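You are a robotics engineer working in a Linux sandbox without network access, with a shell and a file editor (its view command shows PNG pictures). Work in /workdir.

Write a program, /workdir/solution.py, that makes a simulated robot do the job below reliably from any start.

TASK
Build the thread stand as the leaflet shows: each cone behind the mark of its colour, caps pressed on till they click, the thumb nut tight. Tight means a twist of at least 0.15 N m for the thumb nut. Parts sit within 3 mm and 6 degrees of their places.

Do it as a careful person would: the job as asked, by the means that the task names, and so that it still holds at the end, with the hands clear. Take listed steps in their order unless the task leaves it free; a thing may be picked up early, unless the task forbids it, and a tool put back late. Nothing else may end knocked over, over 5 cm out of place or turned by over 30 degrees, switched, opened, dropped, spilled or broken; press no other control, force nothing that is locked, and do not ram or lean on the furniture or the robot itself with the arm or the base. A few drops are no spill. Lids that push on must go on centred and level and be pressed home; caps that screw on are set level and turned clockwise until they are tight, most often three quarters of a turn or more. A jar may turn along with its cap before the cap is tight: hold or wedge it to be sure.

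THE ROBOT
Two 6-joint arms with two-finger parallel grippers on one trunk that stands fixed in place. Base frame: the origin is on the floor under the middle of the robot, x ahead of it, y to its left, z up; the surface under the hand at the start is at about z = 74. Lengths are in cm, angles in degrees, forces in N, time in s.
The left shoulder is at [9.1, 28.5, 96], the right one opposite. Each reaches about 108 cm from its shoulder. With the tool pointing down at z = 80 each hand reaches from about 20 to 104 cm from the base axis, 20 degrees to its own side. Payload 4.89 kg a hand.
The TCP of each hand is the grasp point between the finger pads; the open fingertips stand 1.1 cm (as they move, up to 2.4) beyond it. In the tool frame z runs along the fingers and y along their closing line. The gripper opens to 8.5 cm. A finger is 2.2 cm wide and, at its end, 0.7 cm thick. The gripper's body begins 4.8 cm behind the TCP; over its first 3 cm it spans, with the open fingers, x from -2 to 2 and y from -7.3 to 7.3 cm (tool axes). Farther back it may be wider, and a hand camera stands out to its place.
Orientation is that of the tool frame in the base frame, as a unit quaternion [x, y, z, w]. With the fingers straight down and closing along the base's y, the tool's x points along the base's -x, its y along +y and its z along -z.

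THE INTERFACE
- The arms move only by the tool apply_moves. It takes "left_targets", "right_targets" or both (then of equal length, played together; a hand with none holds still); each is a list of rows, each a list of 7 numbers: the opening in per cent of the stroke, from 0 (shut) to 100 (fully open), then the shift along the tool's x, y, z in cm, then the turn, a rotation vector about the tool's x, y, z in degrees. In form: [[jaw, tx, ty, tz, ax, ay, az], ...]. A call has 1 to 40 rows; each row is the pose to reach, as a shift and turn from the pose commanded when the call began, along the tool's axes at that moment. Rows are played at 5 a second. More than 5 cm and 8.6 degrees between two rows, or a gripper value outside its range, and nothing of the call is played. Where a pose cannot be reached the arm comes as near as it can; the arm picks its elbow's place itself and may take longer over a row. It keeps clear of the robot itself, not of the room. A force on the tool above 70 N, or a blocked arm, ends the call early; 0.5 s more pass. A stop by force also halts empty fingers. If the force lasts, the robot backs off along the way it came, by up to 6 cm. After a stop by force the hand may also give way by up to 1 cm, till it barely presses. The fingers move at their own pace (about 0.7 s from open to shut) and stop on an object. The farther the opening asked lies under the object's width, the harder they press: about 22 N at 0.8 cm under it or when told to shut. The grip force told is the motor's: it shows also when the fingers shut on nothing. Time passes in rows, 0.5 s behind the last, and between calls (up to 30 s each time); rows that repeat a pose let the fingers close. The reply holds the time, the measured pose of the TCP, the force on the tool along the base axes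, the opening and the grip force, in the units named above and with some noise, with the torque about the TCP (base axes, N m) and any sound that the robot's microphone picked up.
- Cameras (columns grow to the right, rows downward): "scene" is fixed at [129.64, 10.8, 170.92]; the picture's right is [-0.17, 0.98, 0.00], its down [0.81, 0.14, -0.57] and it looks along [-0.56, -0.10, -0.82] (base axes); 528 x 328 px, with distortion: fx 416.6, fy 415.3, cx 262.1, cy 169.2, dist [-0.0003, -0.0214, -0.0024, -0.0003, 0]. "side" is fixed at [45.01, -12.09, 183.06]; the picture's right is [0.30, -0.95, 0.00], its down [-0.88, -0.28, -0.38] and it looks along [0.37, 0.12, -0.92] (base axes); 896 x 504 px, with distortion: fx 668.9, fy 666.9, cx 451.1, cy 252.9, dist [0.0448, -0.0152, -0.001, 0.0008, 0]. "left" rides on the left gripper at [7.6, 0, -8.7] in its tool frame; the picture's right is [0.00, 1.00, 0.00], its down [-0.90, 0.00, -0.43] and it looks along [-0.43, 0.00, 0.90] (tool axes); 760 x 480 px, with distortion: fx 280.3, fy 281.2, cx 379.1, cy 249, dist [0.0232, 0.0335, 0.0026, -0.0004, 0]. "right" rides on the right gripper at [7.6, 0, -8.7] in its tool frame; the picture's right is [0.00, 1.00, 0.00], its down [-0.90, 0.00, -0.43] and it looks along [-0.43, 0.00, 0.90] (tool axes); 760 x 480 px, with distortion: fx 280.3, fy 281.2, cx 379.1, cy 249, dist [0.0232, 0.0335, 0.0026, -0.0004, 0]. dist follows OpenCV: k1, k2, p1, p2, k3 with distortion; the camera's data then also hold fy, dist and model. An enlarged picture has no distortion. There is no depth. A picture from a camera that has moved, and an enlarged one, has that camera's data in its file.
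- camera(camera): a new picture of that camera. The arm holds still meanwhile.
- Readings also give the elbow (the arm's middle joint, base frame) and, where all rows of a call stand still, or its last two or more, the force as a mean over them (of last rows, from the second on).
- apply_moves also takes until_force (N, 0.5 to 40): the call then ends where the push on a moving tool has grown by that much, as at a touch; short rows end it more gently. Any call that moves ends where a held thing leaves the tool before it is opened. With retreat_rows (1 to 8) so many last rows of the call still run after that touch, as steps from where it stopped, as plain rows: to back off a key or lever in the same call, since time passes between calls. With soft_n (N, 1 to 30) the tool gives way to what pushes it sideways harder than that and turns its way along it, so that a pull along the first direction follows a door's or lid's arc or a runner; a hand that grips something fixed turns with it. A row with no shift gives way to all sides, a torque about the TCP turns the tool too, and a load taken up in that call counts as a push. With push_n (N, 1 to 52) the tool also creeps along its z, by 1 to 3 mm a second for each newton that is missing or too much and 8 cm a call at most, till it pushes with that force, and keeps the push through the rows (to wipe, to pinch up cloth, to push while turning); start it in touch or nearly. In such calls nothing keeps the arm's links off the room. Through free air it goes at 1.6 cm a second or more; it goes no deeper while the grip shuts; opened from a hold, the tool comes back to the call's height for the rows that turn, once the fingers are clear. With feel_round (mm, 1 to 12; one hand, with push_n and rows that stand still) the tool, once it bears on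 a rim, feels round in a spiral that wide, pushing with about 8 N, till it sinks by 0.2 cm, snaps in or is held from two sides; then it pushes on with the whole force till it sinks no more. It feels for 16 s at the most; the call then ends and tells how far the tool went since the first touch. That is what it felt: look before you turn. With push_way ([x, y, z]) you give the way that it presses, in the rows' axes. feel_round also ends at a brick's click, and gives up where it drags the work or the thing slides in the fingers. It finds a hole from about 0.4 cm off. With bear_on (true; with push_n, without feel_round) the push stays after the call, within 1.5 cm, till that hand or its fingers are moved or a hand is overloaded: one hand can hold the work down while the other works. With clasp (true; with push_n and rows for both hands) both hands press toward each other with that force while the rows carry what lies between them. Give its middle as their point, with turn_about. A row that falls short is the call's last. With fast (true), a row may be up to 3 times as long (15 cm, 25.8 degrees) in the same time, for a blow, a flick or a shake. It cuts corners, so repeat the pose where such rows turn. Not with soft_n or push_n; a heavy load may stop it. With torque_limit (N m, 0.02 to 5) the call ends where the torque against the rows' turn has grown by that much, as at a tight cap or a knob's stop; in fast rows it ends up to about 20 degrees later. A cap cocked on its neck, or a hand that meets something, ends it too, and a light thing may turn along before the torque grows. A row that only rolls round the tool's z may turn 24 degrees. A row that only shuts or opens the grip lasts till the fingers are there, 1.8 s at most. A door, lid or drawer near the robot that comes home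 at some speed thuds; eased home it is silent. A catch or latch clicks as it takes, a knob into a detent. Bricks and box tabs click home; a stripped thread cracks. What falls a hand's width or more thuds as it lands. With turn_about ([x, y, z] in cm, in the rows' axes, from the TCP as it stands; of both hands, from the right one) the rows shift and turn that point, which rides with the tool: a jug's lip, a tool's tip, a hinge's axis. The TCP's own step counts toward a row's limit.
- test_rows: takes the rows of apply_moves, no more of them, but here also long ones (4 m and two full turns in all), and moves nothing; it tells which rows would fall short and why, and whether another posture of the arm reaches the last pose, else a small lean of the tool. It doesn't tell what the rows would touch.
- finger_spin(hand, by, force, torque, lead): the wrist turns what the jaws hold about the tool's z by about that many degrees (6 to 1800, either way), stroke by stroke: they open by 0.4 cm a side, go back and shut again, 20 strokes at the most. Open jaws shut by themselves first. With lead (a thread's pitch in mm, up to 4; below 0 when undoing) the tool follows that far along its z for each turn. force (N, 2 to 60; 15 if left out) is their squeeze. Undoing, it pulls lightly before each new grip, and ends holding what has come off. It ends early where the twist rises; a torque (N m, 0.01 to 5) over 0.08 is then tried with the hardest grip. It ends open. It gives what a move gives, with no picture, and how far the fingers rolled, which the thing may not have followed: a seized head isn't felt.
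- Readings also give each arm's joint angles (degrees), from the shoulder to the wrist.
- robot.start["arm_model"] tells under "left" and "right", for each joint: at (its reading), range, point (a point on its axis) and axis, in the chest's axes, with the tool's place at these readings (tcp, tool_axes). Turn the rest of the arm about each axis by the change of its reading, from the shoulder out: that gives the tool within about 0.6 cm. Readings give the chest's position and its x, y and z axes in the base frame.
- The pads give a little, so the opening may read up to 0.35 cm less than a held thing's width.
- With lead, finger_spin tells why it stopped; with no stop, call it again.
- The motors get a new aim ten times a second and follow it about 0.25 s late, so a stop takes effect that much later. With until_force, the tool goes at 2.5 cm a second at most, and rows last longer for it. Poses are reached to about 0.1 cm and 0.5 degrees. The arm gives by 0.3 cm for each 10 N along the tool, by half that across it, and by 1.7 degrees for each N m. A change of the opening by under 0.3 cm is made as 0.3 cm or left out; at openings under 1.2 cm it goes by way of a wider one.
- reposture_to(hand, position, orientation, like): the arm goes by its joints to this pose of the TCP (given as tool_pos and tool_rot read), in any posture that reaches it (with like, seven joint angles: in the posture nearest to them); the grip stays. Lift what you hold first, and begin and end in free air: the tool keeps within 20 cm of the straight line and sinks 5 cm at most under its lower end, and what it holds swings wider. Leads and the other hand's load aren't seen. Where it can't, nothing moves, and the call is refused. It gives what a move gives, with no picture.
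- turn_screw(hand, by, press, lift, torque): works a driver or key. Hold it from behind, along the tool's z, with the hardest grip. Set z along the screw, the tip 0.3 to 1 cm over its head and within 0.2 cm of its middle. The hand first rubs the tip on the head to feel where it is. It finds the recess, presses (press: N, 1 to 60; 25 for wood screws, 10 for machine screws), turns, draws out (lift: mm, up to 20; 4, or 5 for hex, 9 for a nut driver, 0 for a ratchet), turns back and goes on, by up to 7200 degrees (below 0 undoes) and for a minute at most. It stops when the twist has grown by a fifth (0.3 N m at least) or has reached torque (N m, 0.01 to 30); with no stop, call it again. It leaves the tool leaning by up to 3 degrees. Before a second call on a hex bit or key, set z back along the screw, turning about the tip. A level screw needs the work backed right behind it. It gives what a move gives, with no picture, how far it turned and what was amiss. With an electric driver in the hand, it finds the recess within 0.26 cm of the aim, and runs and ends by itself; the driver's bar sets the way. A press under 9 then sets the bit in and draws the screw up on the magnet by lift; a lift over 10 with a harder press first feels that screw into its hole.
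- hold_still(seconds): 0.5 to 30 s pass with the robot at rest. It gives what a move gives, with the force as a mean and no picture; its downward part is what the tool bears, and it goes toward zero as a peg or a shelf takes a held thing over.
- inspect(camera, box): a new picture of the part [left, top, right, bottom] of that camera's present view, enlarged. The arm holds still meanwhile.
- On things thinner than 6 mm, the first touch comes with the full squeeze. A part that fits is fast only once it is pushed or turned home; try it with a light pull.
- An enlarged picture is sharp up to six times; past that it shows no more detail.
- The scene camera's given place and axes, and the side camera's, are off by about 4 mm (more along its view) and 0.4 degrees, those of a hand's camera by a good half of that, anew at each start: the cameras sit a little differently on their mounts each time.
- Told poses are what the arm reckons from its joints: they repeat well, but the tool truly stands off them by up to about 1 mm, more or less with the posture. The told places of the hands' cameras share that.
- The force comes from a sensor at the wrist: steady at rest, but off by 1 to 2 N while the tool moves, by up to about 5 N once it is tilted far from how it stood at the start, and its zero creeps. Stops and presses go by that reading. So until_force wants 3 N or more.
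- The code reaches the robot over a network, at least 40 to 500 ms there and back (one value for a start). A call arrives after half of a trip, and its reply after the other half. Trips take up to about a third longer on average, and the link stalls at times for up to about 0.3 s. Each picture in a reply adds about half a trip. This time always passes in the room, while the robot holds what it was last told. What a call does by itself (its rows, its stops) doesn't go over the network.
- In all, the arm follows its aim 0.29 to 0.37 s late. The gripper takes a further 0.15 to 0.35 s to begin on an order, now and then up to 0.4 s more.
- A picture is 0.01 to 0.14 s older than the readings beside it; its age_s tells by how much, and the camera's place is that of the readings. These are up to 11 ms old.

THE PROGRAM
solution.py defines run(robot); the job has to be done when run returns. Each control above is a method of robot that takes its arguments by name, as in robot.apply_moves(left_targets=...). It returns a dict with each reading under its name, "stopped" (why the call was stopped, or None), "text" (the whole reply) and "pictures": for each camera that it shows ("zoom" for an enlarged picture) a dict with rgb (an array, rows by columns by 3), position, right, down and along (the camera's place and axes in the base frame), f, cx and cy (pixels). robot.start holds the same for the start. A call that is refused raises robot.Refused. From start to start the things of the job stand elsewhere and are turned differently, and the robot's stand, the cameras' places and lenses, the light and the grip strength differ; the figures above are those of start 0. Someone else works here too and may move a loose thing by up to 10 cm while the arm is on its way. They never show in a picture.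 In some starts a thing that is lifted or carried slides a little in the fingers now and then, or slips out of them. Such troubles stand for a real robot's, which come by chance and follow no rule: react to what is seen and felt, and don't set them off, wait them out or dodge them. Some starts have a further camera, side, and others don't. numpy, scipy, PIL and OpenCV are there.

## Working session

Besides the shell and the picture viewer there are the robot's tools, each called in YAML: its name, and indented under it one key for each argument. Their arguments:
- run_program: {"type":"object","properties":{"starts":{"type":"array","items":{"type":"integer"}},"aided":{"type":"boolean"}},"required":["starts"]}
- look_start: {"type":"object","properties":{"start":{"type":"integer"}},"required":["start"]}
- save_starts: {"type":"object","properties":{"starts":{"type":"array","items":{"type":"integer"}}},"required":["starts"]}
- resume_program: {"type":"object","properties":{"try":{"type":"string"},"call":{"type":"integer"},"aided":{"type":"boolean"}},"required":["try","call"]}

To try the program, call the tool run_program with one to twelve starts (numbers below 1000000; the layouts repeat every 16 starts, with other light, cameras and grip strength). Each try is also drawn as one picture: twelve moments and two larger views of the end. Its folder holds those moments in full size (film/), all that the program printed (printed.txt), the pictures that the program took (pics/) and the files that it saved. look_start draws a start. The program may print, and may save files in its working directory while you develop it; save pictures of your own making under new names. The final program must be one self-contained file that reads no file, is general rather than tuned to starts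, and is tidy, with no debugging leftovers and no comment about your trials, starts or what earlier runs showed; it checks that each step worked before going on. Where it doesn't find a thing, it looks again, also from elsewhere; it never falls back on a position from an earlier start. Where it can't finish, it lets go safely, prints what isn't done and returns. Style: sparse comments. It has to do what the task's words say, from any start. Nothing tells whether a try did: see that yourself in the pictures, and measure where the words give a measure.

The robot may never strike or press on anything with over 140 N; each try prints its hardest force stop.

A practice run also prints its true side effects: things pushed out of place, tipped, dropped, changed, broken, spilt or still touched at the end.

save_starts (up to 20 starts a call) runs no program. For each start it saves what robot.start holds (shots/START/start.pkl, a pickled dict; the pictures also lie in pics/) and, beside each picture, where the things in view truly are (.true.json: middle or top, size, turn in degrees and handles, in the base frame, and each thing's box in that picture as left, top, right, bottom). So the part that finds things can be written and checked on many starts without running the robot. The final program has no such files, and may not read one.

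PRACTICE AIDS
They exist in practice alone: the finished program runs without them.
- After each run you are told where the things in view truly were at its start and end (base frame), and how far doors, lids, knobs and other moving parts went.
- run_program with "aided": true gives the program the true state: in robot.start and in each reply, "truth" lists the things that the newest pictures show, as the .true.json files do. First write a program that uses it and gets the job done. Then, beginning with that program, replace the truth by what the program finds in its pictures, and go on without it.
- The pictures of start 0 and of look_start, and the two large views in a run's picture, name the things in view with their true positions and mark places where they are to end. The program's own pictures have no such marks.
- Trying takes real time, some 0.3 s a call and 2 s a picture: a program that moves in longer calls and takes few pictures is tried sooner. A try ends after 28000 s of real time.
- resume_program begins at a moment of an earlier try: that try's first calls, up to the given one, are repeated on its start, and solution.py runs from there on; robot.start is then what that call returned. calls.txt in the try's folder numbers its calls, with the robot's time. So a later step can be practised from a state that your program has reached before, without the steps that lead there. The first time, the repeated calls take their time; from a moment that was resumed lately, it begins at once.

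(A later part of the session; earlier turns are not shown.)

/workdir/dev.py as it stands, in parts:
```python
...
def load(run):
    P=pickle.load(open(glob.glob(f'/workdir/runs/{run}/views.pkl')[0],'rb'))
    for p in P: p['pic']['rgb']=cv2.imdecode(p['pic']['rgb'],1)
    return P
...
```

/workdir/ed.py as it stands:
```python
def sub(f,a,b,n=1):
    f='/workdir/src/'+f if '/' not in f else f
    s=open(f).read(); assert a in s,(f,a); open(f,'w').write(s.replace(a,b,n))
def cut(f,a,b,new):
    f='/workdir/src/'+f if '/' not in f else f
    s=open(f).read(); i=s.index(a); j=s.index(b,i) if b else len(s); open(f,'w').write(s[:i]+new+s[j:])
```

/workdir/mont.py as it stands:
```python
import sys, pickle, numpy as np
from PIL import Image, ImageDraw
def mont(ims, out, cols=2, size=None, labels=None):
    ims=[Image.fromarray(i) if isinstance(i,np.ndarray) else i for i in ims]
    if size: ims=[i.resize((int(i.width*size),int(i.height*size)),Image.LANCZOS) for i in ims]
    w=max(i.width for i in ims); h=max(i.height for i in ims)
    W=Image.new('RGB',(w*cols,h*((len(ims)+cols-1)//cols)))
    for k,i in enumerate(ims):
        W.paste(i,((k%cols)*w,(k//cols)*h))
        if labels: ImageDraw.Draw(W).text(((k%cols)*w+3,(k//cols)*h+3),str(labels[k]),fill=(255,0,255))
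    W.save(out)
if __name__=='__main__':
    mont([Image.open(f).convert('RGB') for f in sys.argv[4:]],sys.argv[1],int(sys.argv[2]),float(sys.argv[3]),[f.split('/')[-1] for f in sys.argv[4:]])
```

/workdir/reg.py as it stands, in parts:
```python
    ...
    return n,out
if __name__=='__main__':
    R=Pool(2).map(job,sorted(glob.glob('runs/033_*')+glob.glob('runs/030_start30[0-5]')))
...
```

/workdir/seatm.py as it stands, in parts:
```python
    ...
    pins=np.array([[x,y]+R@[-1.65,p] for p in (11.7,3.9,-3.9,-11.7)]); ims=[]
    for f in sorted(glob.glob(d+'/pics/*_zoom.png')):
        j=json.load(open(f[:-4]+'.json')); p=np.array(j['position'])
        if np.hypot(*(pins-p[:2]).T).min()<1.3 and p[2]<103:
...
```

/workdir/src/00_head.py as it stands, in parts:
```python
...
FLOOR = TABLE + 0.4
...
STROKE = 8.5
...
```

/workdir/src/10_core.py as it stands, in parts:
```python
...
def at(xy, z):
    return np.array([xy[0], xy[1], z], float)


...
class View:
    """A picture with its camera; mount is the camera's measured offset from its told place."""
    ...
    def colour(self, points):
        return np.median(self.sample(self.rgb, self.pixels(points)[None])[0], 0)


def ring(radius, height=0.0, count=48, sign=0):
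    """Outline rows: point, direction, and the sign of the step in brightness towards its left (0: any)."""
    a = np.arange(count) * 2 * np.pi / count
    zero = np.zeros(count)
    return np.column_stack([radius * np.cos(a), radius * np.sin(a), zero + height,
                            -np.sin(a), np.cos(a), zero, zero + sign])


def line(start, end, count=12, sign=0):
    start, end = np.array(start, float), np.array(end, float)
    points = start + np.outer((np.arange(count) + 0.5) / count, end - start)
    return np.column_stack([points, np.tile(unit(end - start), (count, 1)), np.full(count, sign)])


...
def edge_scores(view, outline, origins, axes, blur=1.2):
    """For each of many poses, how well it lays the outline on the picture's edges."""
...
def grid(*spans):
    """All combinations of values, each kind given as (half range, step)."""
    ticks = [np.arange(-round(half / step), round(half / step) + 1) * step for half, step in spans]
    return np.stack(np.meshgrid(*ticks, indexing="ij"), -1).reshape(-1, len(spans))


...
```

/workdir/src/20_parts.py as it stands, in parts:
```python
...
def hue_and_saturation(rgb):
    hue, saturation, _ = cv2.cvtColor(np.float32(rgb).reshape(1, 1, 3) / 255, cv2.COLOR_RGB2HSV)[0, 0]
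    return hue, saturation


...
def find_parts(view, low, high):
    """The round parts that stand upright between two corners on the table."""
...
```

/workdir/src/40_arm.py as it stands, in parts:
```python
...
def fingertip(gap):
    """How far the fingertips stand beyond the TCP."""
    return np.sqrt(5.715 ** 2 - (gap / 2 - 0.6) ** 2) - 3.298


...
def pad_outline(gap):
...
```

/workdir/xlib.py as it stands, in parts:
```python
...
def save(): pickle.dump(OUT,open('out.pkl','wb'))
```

View /workdir/o.png

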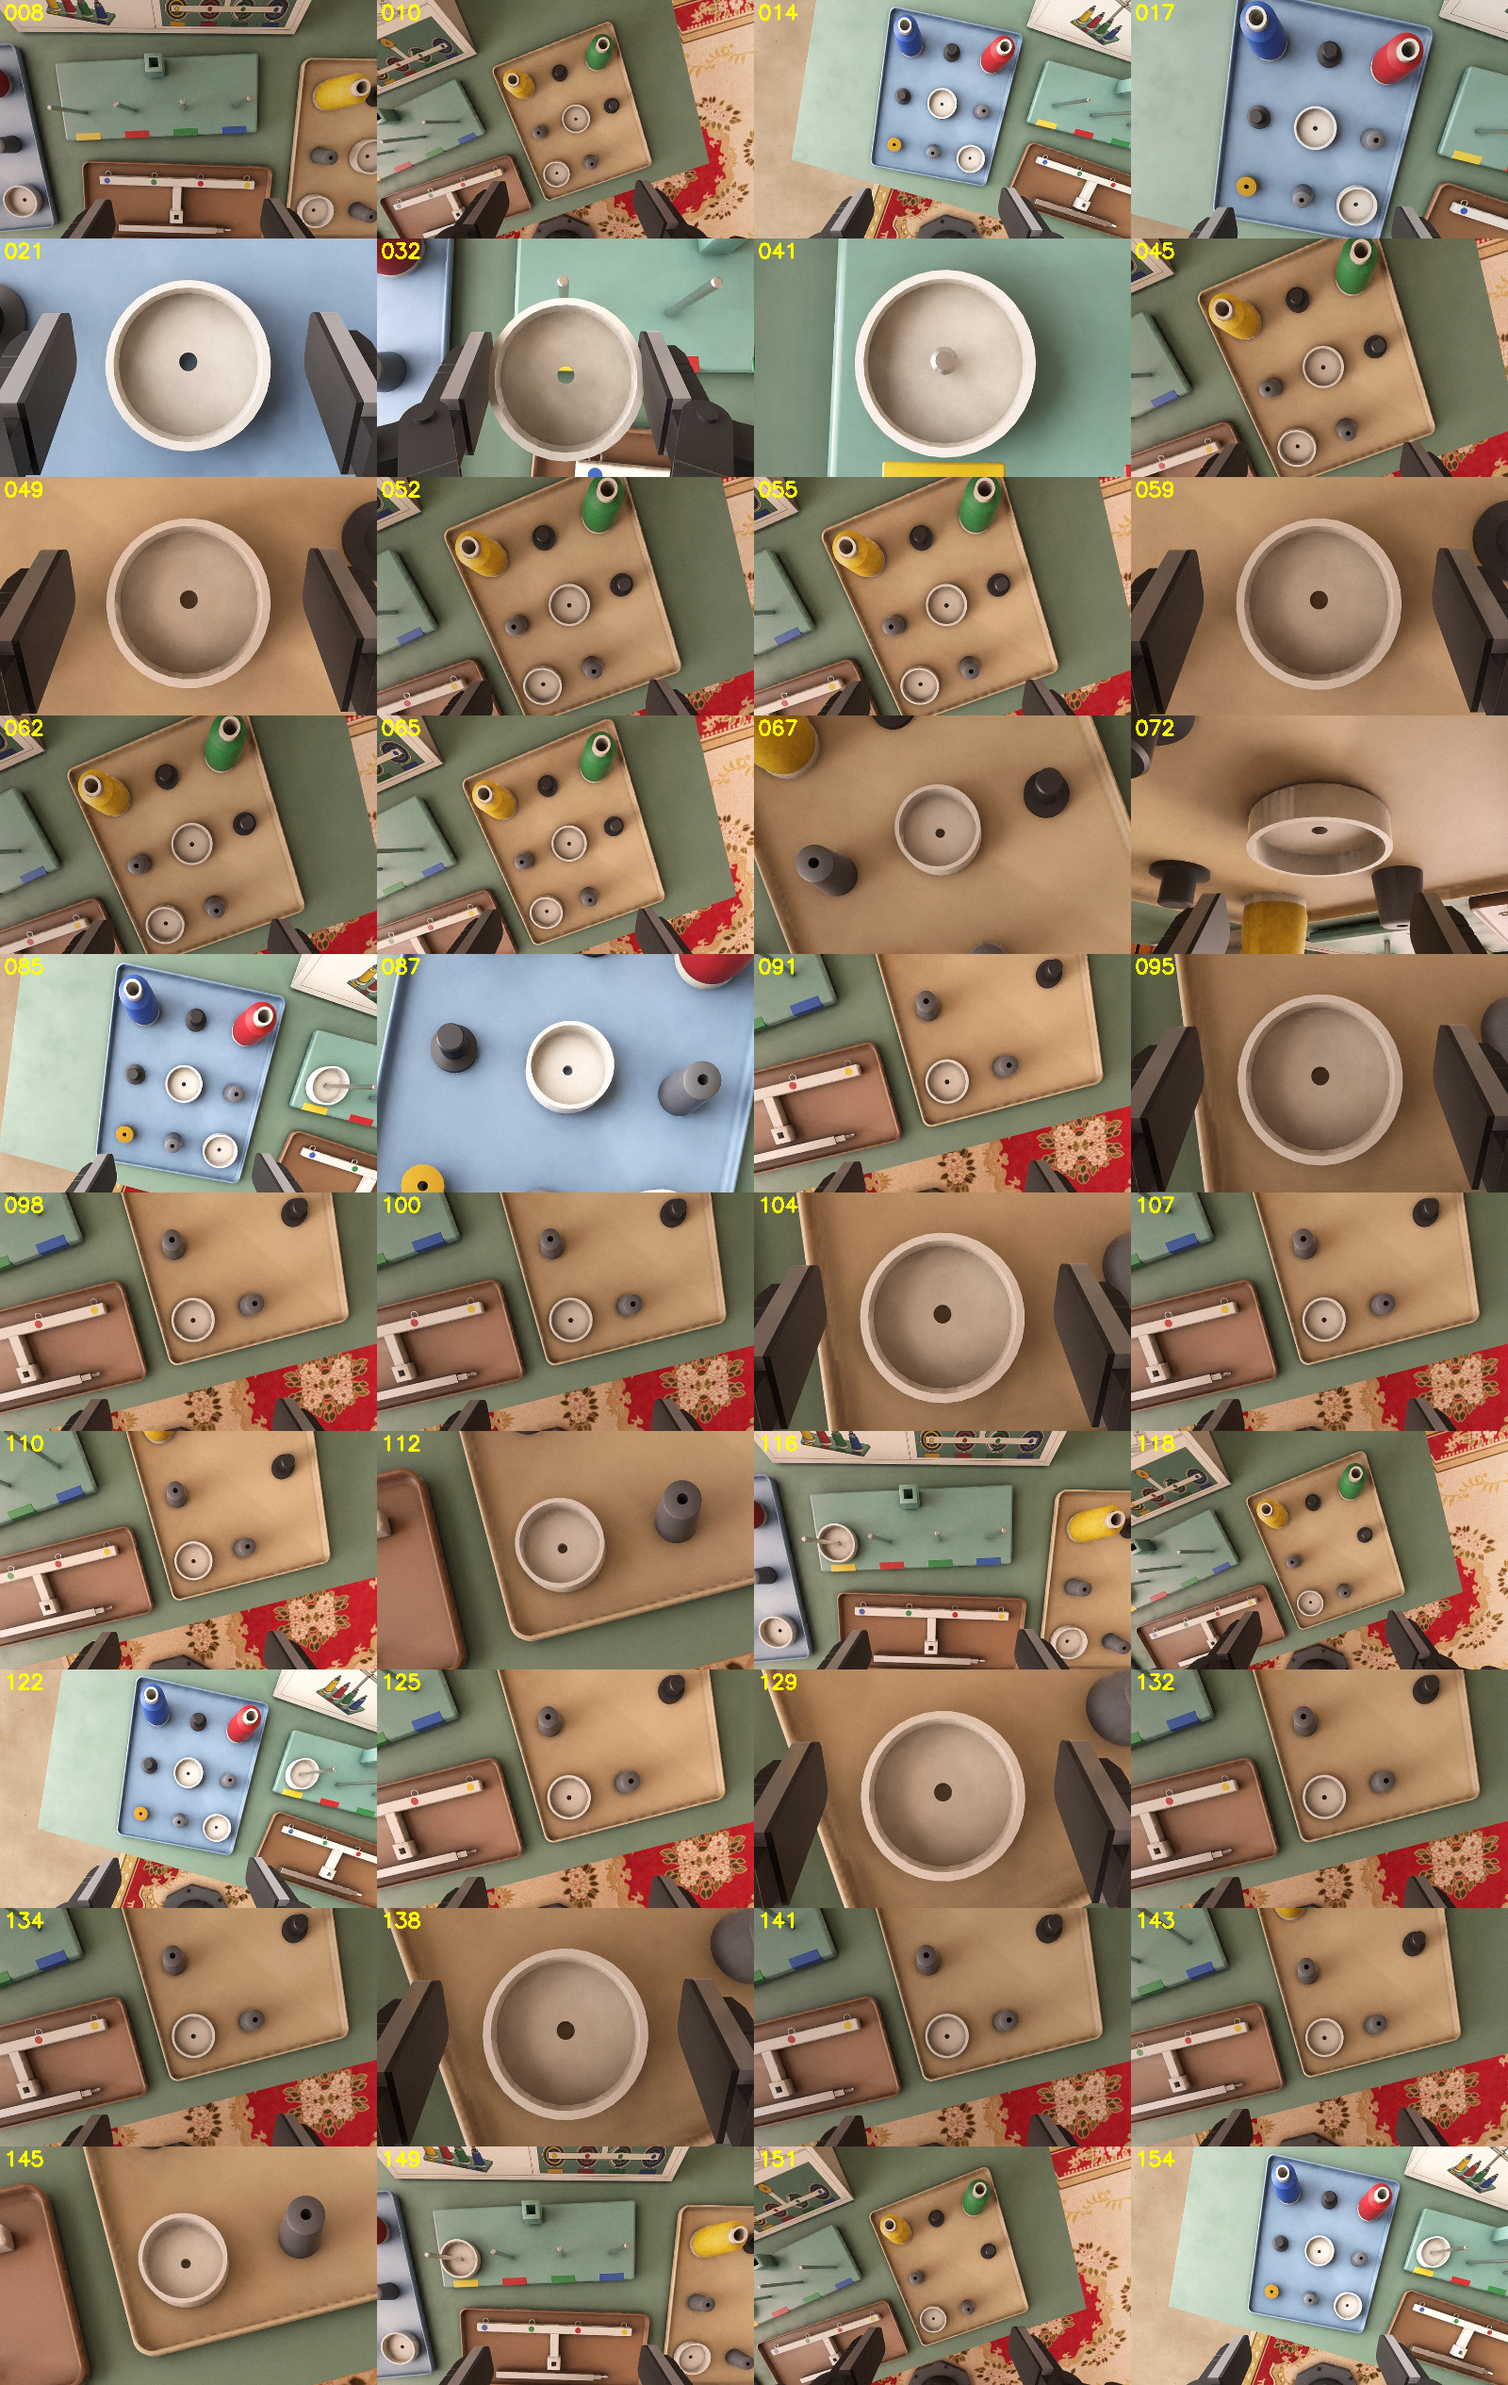

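```bash
cd /workdir && cat > wb5.py <<'E'
from dev import *
from PIL import Image
from multiprocessing import Pool
def pic(f):
    j=json.load(open(f[:-4]+'.json')); j['rgb']=np.array(Image.open(f).convert('RGB'))
    for n in ('position','right','down','along'): j[n]=np.array(j[n])
    return j
def m(c):
    l=np.log(np.asarray(c)); return np.array([l[1]-(l[0]+l[2])/2,l[2]-l[0],np.mean(c)])
def one(d):
    cv2.setNumThreads(1)
    F=sorted(glob.glob(d+'/pics/*_zoom.png')); rows=[]
    o=1 if d.endswith('324') else 0
    for side,c,f in (('left',F[0],F[4+o]),('right',F[1],F[3+o])):
        v=View(pic(f)); cc=np.array(v.rgb.shape[1::-1])/2
        ray=v.axes@np.r_[(cc-v.centre)/v.focal,1]; mid=v.eye+ray*(FLOOR-v.eye[2])/ray[2]
        P=find_parts(v,mid[:2]-18,mid[:2]+18)
        q=[v.colour(p.origin+ring(.8,3.,16)[:,:3]) for p in P if p.kind=='holder']
        if not q: print('no holder',d,side); continue
        cv=View(pic(c))
        # tool frame from the camera's nominal mount
        L=np.array([[0,1,0],[-0.903,0,-0.43],[-0.43,0,0.903]]).T
        axes=cv.axes@L.T; pos=cv.eye-axes@[7.6,0,-8.7]
        pads=pad_outline(STROKE); sh=grid(*[(0.8,0.08)]*3); pos=pos+sh[edge_scores(cv,pads,pos+sh,axes).argmax()]
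        tip=fingertip(STROKE)
        top=np.vstack([line((1.1,s*4.7,tip-3.3),(1.1,s*4.7,tip-1.5))[:,:3] for s in (1,-1)])
        face=np.vstack([line((0,s*4.29,tip-3.),(0,s*4.29,tip-1.))[:,:3] for s in (1,-1)])
        rows.append(np.r_[int(d[-3:]),side=='left',m(np.mean(q,0)),m(cv.colour(pos+top@axes.T)),m(cv.colour(pos+face@axes.T))])
    return rows
if __name__=='__main__':
    for k in (49,59,95,104,129,138):
        v=View(pic(glob.glob(f'runs/035_start346/pics/{k:03d}_*.png')[0])); o=at(v.eye,74.3)
        ray=v.axes@np.r_[(np.array([380,240])-v.centre)/v.focal,1]; o=v.eye+ray*(74.7-v.eye[2])/ray[2]
        f=v.colour(o+ring(1.2)[:,:3]); print(k,f,hue_and_saturation(f),f.mean()/v.colour(o+ring(3.47,-.4)[:,:3]).mean())
    R=np.array(sum(Pool(2).map(one,sorted(glob.glob('runs/03[0345]_*'))),[])); np.save('wb5.npy',R)
    np.set_printoptions(precision=2)
    for side in (0,1):
        r=R[R[:,1]==side]
        print('side',side,len(r),'holder',r[:,2:5].mean(0),r[:,2:5].std(0),r[:,2:4].min(0),r[:,2:4].max(0))
        for n,c in (('top',5),('face',8)):
            e=r[:,2:4]-r[:,c:c+2]; print('  ',n,'mean',r[:,c:c+3].mean(0),'holder-ref',e.mean(0),'sd',e.std(0),e.min(0),e.max(0))
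    print(R[R[:,0]==346])
E
python3 wb5.py
```

```text
49 [186.892 154.745 130.14 ] (np.float32(26.012957), np.float32(0.3036606)) 1.2191045
59 [172.466 142.812 119.057] (np.float32(26.68655), np.float32(0.30967835)) 1.214526
95 [163.681 136.592 114.09 ] (np.float32(27.225069), np.float32(0.30297783)) 1.4276242
104 [179.785 149.015 124.293] (np.float32(26.73104), np.float32(0.3086577)) 1.4037478
129 [184.525 153.783 128.462] (np.float32(27.09904), np.float32(0.3038225)) 1.4484677
138 [171.314 142.325 119.093] (np.float32(26.692644), np.float32(0.3048247)) 1.4656607
side 0 48 holder [ -0.01  -0.06 109.03] [ 0.01  0.08 16.82] [-0.05 -0.22] [0.03 0.11]
   top mean [ -0.01  -0.2  117.17] holder-ref [0.   0.13] sd [0.01 0.05] [-0.02  0.04] [0.02 0.24]
   face mean [ 0.01 -0.17 58.86] holder-ref [-0.02  0.1 ] sd [0.01 0.02] [-0.04  0.07] [0.01 0.14]
side 1 48 holder [ -0.01  -0.02 130.88] [ 0.01  0.06 12.98] [-0.04 -0.14] [0.02 0.14]
   top mean [ -0.01  -0.13 130.04] holder-ref [-0.    0.11] sd [0.   0.03] [-0.01  0.05] [0.01 0.18]
   face mean [ 0.   -0.1  62.87] holder-ref [-0.01  0.08] sd [0.01 0.02] [-0.03  0.04] [0.   0.12]
[[346.     1.    -0.03  -0.04 132.94  -0.03  -0.1  142.06  -0.02  -0.11  70.31]
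 [346.     0.    -0.04  -0.22  89.    -0.05  -0.33 107.45  -0.03  -0.31  51.4 ]]
```

```bash
cd /workdir && md5sum solution.py final_candidate_2.py && wc -l solution.py && ls src && cat clean.sh && cat x14.py | head -60
```

```text
118333518c4ed53b1b0f2e9e7013eaff  solution.py
118333518c4ed53b1b0f2e9e7013eaff  final_candidate_2.py
1669 solution.py
00_head.py
10_core.py
20_parts.py
25_tumbled.py
30_fixtures.py
40_arm.py
50_job.py
60_top.py
#!/bin/bash
# final build: no dev lines
cd /workdir; cat src/[0-9]*.py | grep -v -E '^\s*(note|checkpoint)\(' > solution.py
python3 - <<'P'
s=open('/workdir/solution.py').read().rstrip()+'\n'
open('/workdir/solution.py','w').write(s)
P
python3 -m py_compile solution.py; python3 -m pyflakes solution.py 2>/dev/null; awk 'length>125{print FILENAME": "FNR": "length}' solution.py; wc solution.py
from ed import *
import glob
def anysub(a,b):
    fs=[f for f in sorted(glob.glob('/workdir/src/*.py')) if a in open(f).read()]
    assert len(fs)==1,(a,fs); sub(fs[0],a,b)
anysub('''TINTS = {"cup": ((-0.04, 0.055), (-0.32, 0.1), (-0.15, 9)), "holder": ((-0.05, 0.045), (-0.27, 0.18), (-0.9, 0.3)),
         "cap": ((-0.07, 0.04), (-0.27, 0.2), (-9, -0.25)),''',
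'''TINTS = {"cup": ((-0.03, 0.05), (-0.24, 0.15), (-0.15, 9)), "holder": ((-0.04, 0.04), (-0.22, 0.18), (-0.9, 0.3)),
         "cap": ((-0.06, 0.05), (-0.27, 0.2), (-9, -0.25)),''')
anysub('def tinted(view, name):','def tinted(view, name, cast):')
anysub('red, green, blue = np.moveaxis(view.log, 2, 0)','red, green, blue = np.moveaxis(view.log - cast, 2, 0)')
anysub('tinted(view, colour or kind) &','tinted(view, colour or kind, arm.cast) &')
anysub('tinted(view, part.colour or part.kind), part)','tinted(view, part.colour or part.kind, arm.cast), part)')
anysub('        self.mount = np.zeros(6)\n','        self.mount, self.cast = np.zeros(6), np.zeros(3)\n')
anysub('''        """Brings the list of loose parts up to date from a picture."""
''','''        """Brings the list of loose parts up to date from a picture; the grey holders tell the camera's colour cast."""
''')
anysub('''        self.loose = seen + [part for part in self.loose
''','''        greys = [view.colour(part.origin + ring(0.8, 3.0)[:, :3]) for part in seen if part.kind == "holder"]
        if greys and not arm.cast.any():
            arm.cast = np.log(np.mean(greys, 0) + 20.0)
        self.loose = seen + [part for part in self.loose
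''')
anysub('''def fit_part(view, kind, origin, spread=(0.3, 0.3, 0.1), reaches=(5, 3, 2)):
    outline = SHAPES[kind].outline(origin, np.eye(3), view.eye)
''','''def fit_part(view, kind, origin, spread=(0.3, 0.3, 0.1)):
    outline = SHAPES[kind].outline(origin, np.eye(3), view.eye)
    reaches = (8, 5, 3, 2) if view.scale(origin) > 30.0 else (5, 3, 2)
''')
anysub('(0.2, 0.2, 0.3), (8, 5, 3, 2))\n        part.origin[2]','(0.2, 0.2, 0.3))\n        part.origin[2]')
anysub('if vote + found > 1.0 and looks_like','if vote + found > (0.88 if kind == "holder" else 1.0) and looks_like')
anysub('return hole and saturation < 0.25 and shade(1.35, 1.2).mean() < ground','return hole and saturation < 0.25 and max(shade(1.35, 1.2).mean(), 0.75 * face.mean()) < ground')
anysub('''            # Once the colours are known, a fallen part may hide a mark or two.
''','''            # Glare may wash out one mark; once the colours are known, a fallen part may hide a mark or two.
            missing = [name for name in HUES if name not in colours]
            if len(missing) == 1:
                colours = [colour or missing[0] for colour in colours]
''')
anysub('looked, surveyed, misses = None, False, 0','looked, surveyed, misses = [], False, 0')
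anysub('''                self.loose, misses = [part for part in self.loose if part not in stuck], 0
                self.retrieve(kind, colour, stuck[0].origin if stuck else seat, bool(stuck))
''','''                self.loose = [part for part in self.loose if part not in stuck]
                self.retrieve(kind, colour, stuck[0].origin if stuck else seat, bool(stuck or misses))
                misses = 0
''')
anysub('''            if looked is None or looked[0] is not picker or apart(looked[1], part.origin) > 3.0:
''','''            if not any(arm is picker and apart(spot, part.origin) < 3.0 for arm, spot in looked):
''')
anysub('looked = picker, part.origin','looked.append((picker, part.origin))')
anysub('looked, misses = None, misses + 1','looked, misses = [], misses + 1')
```

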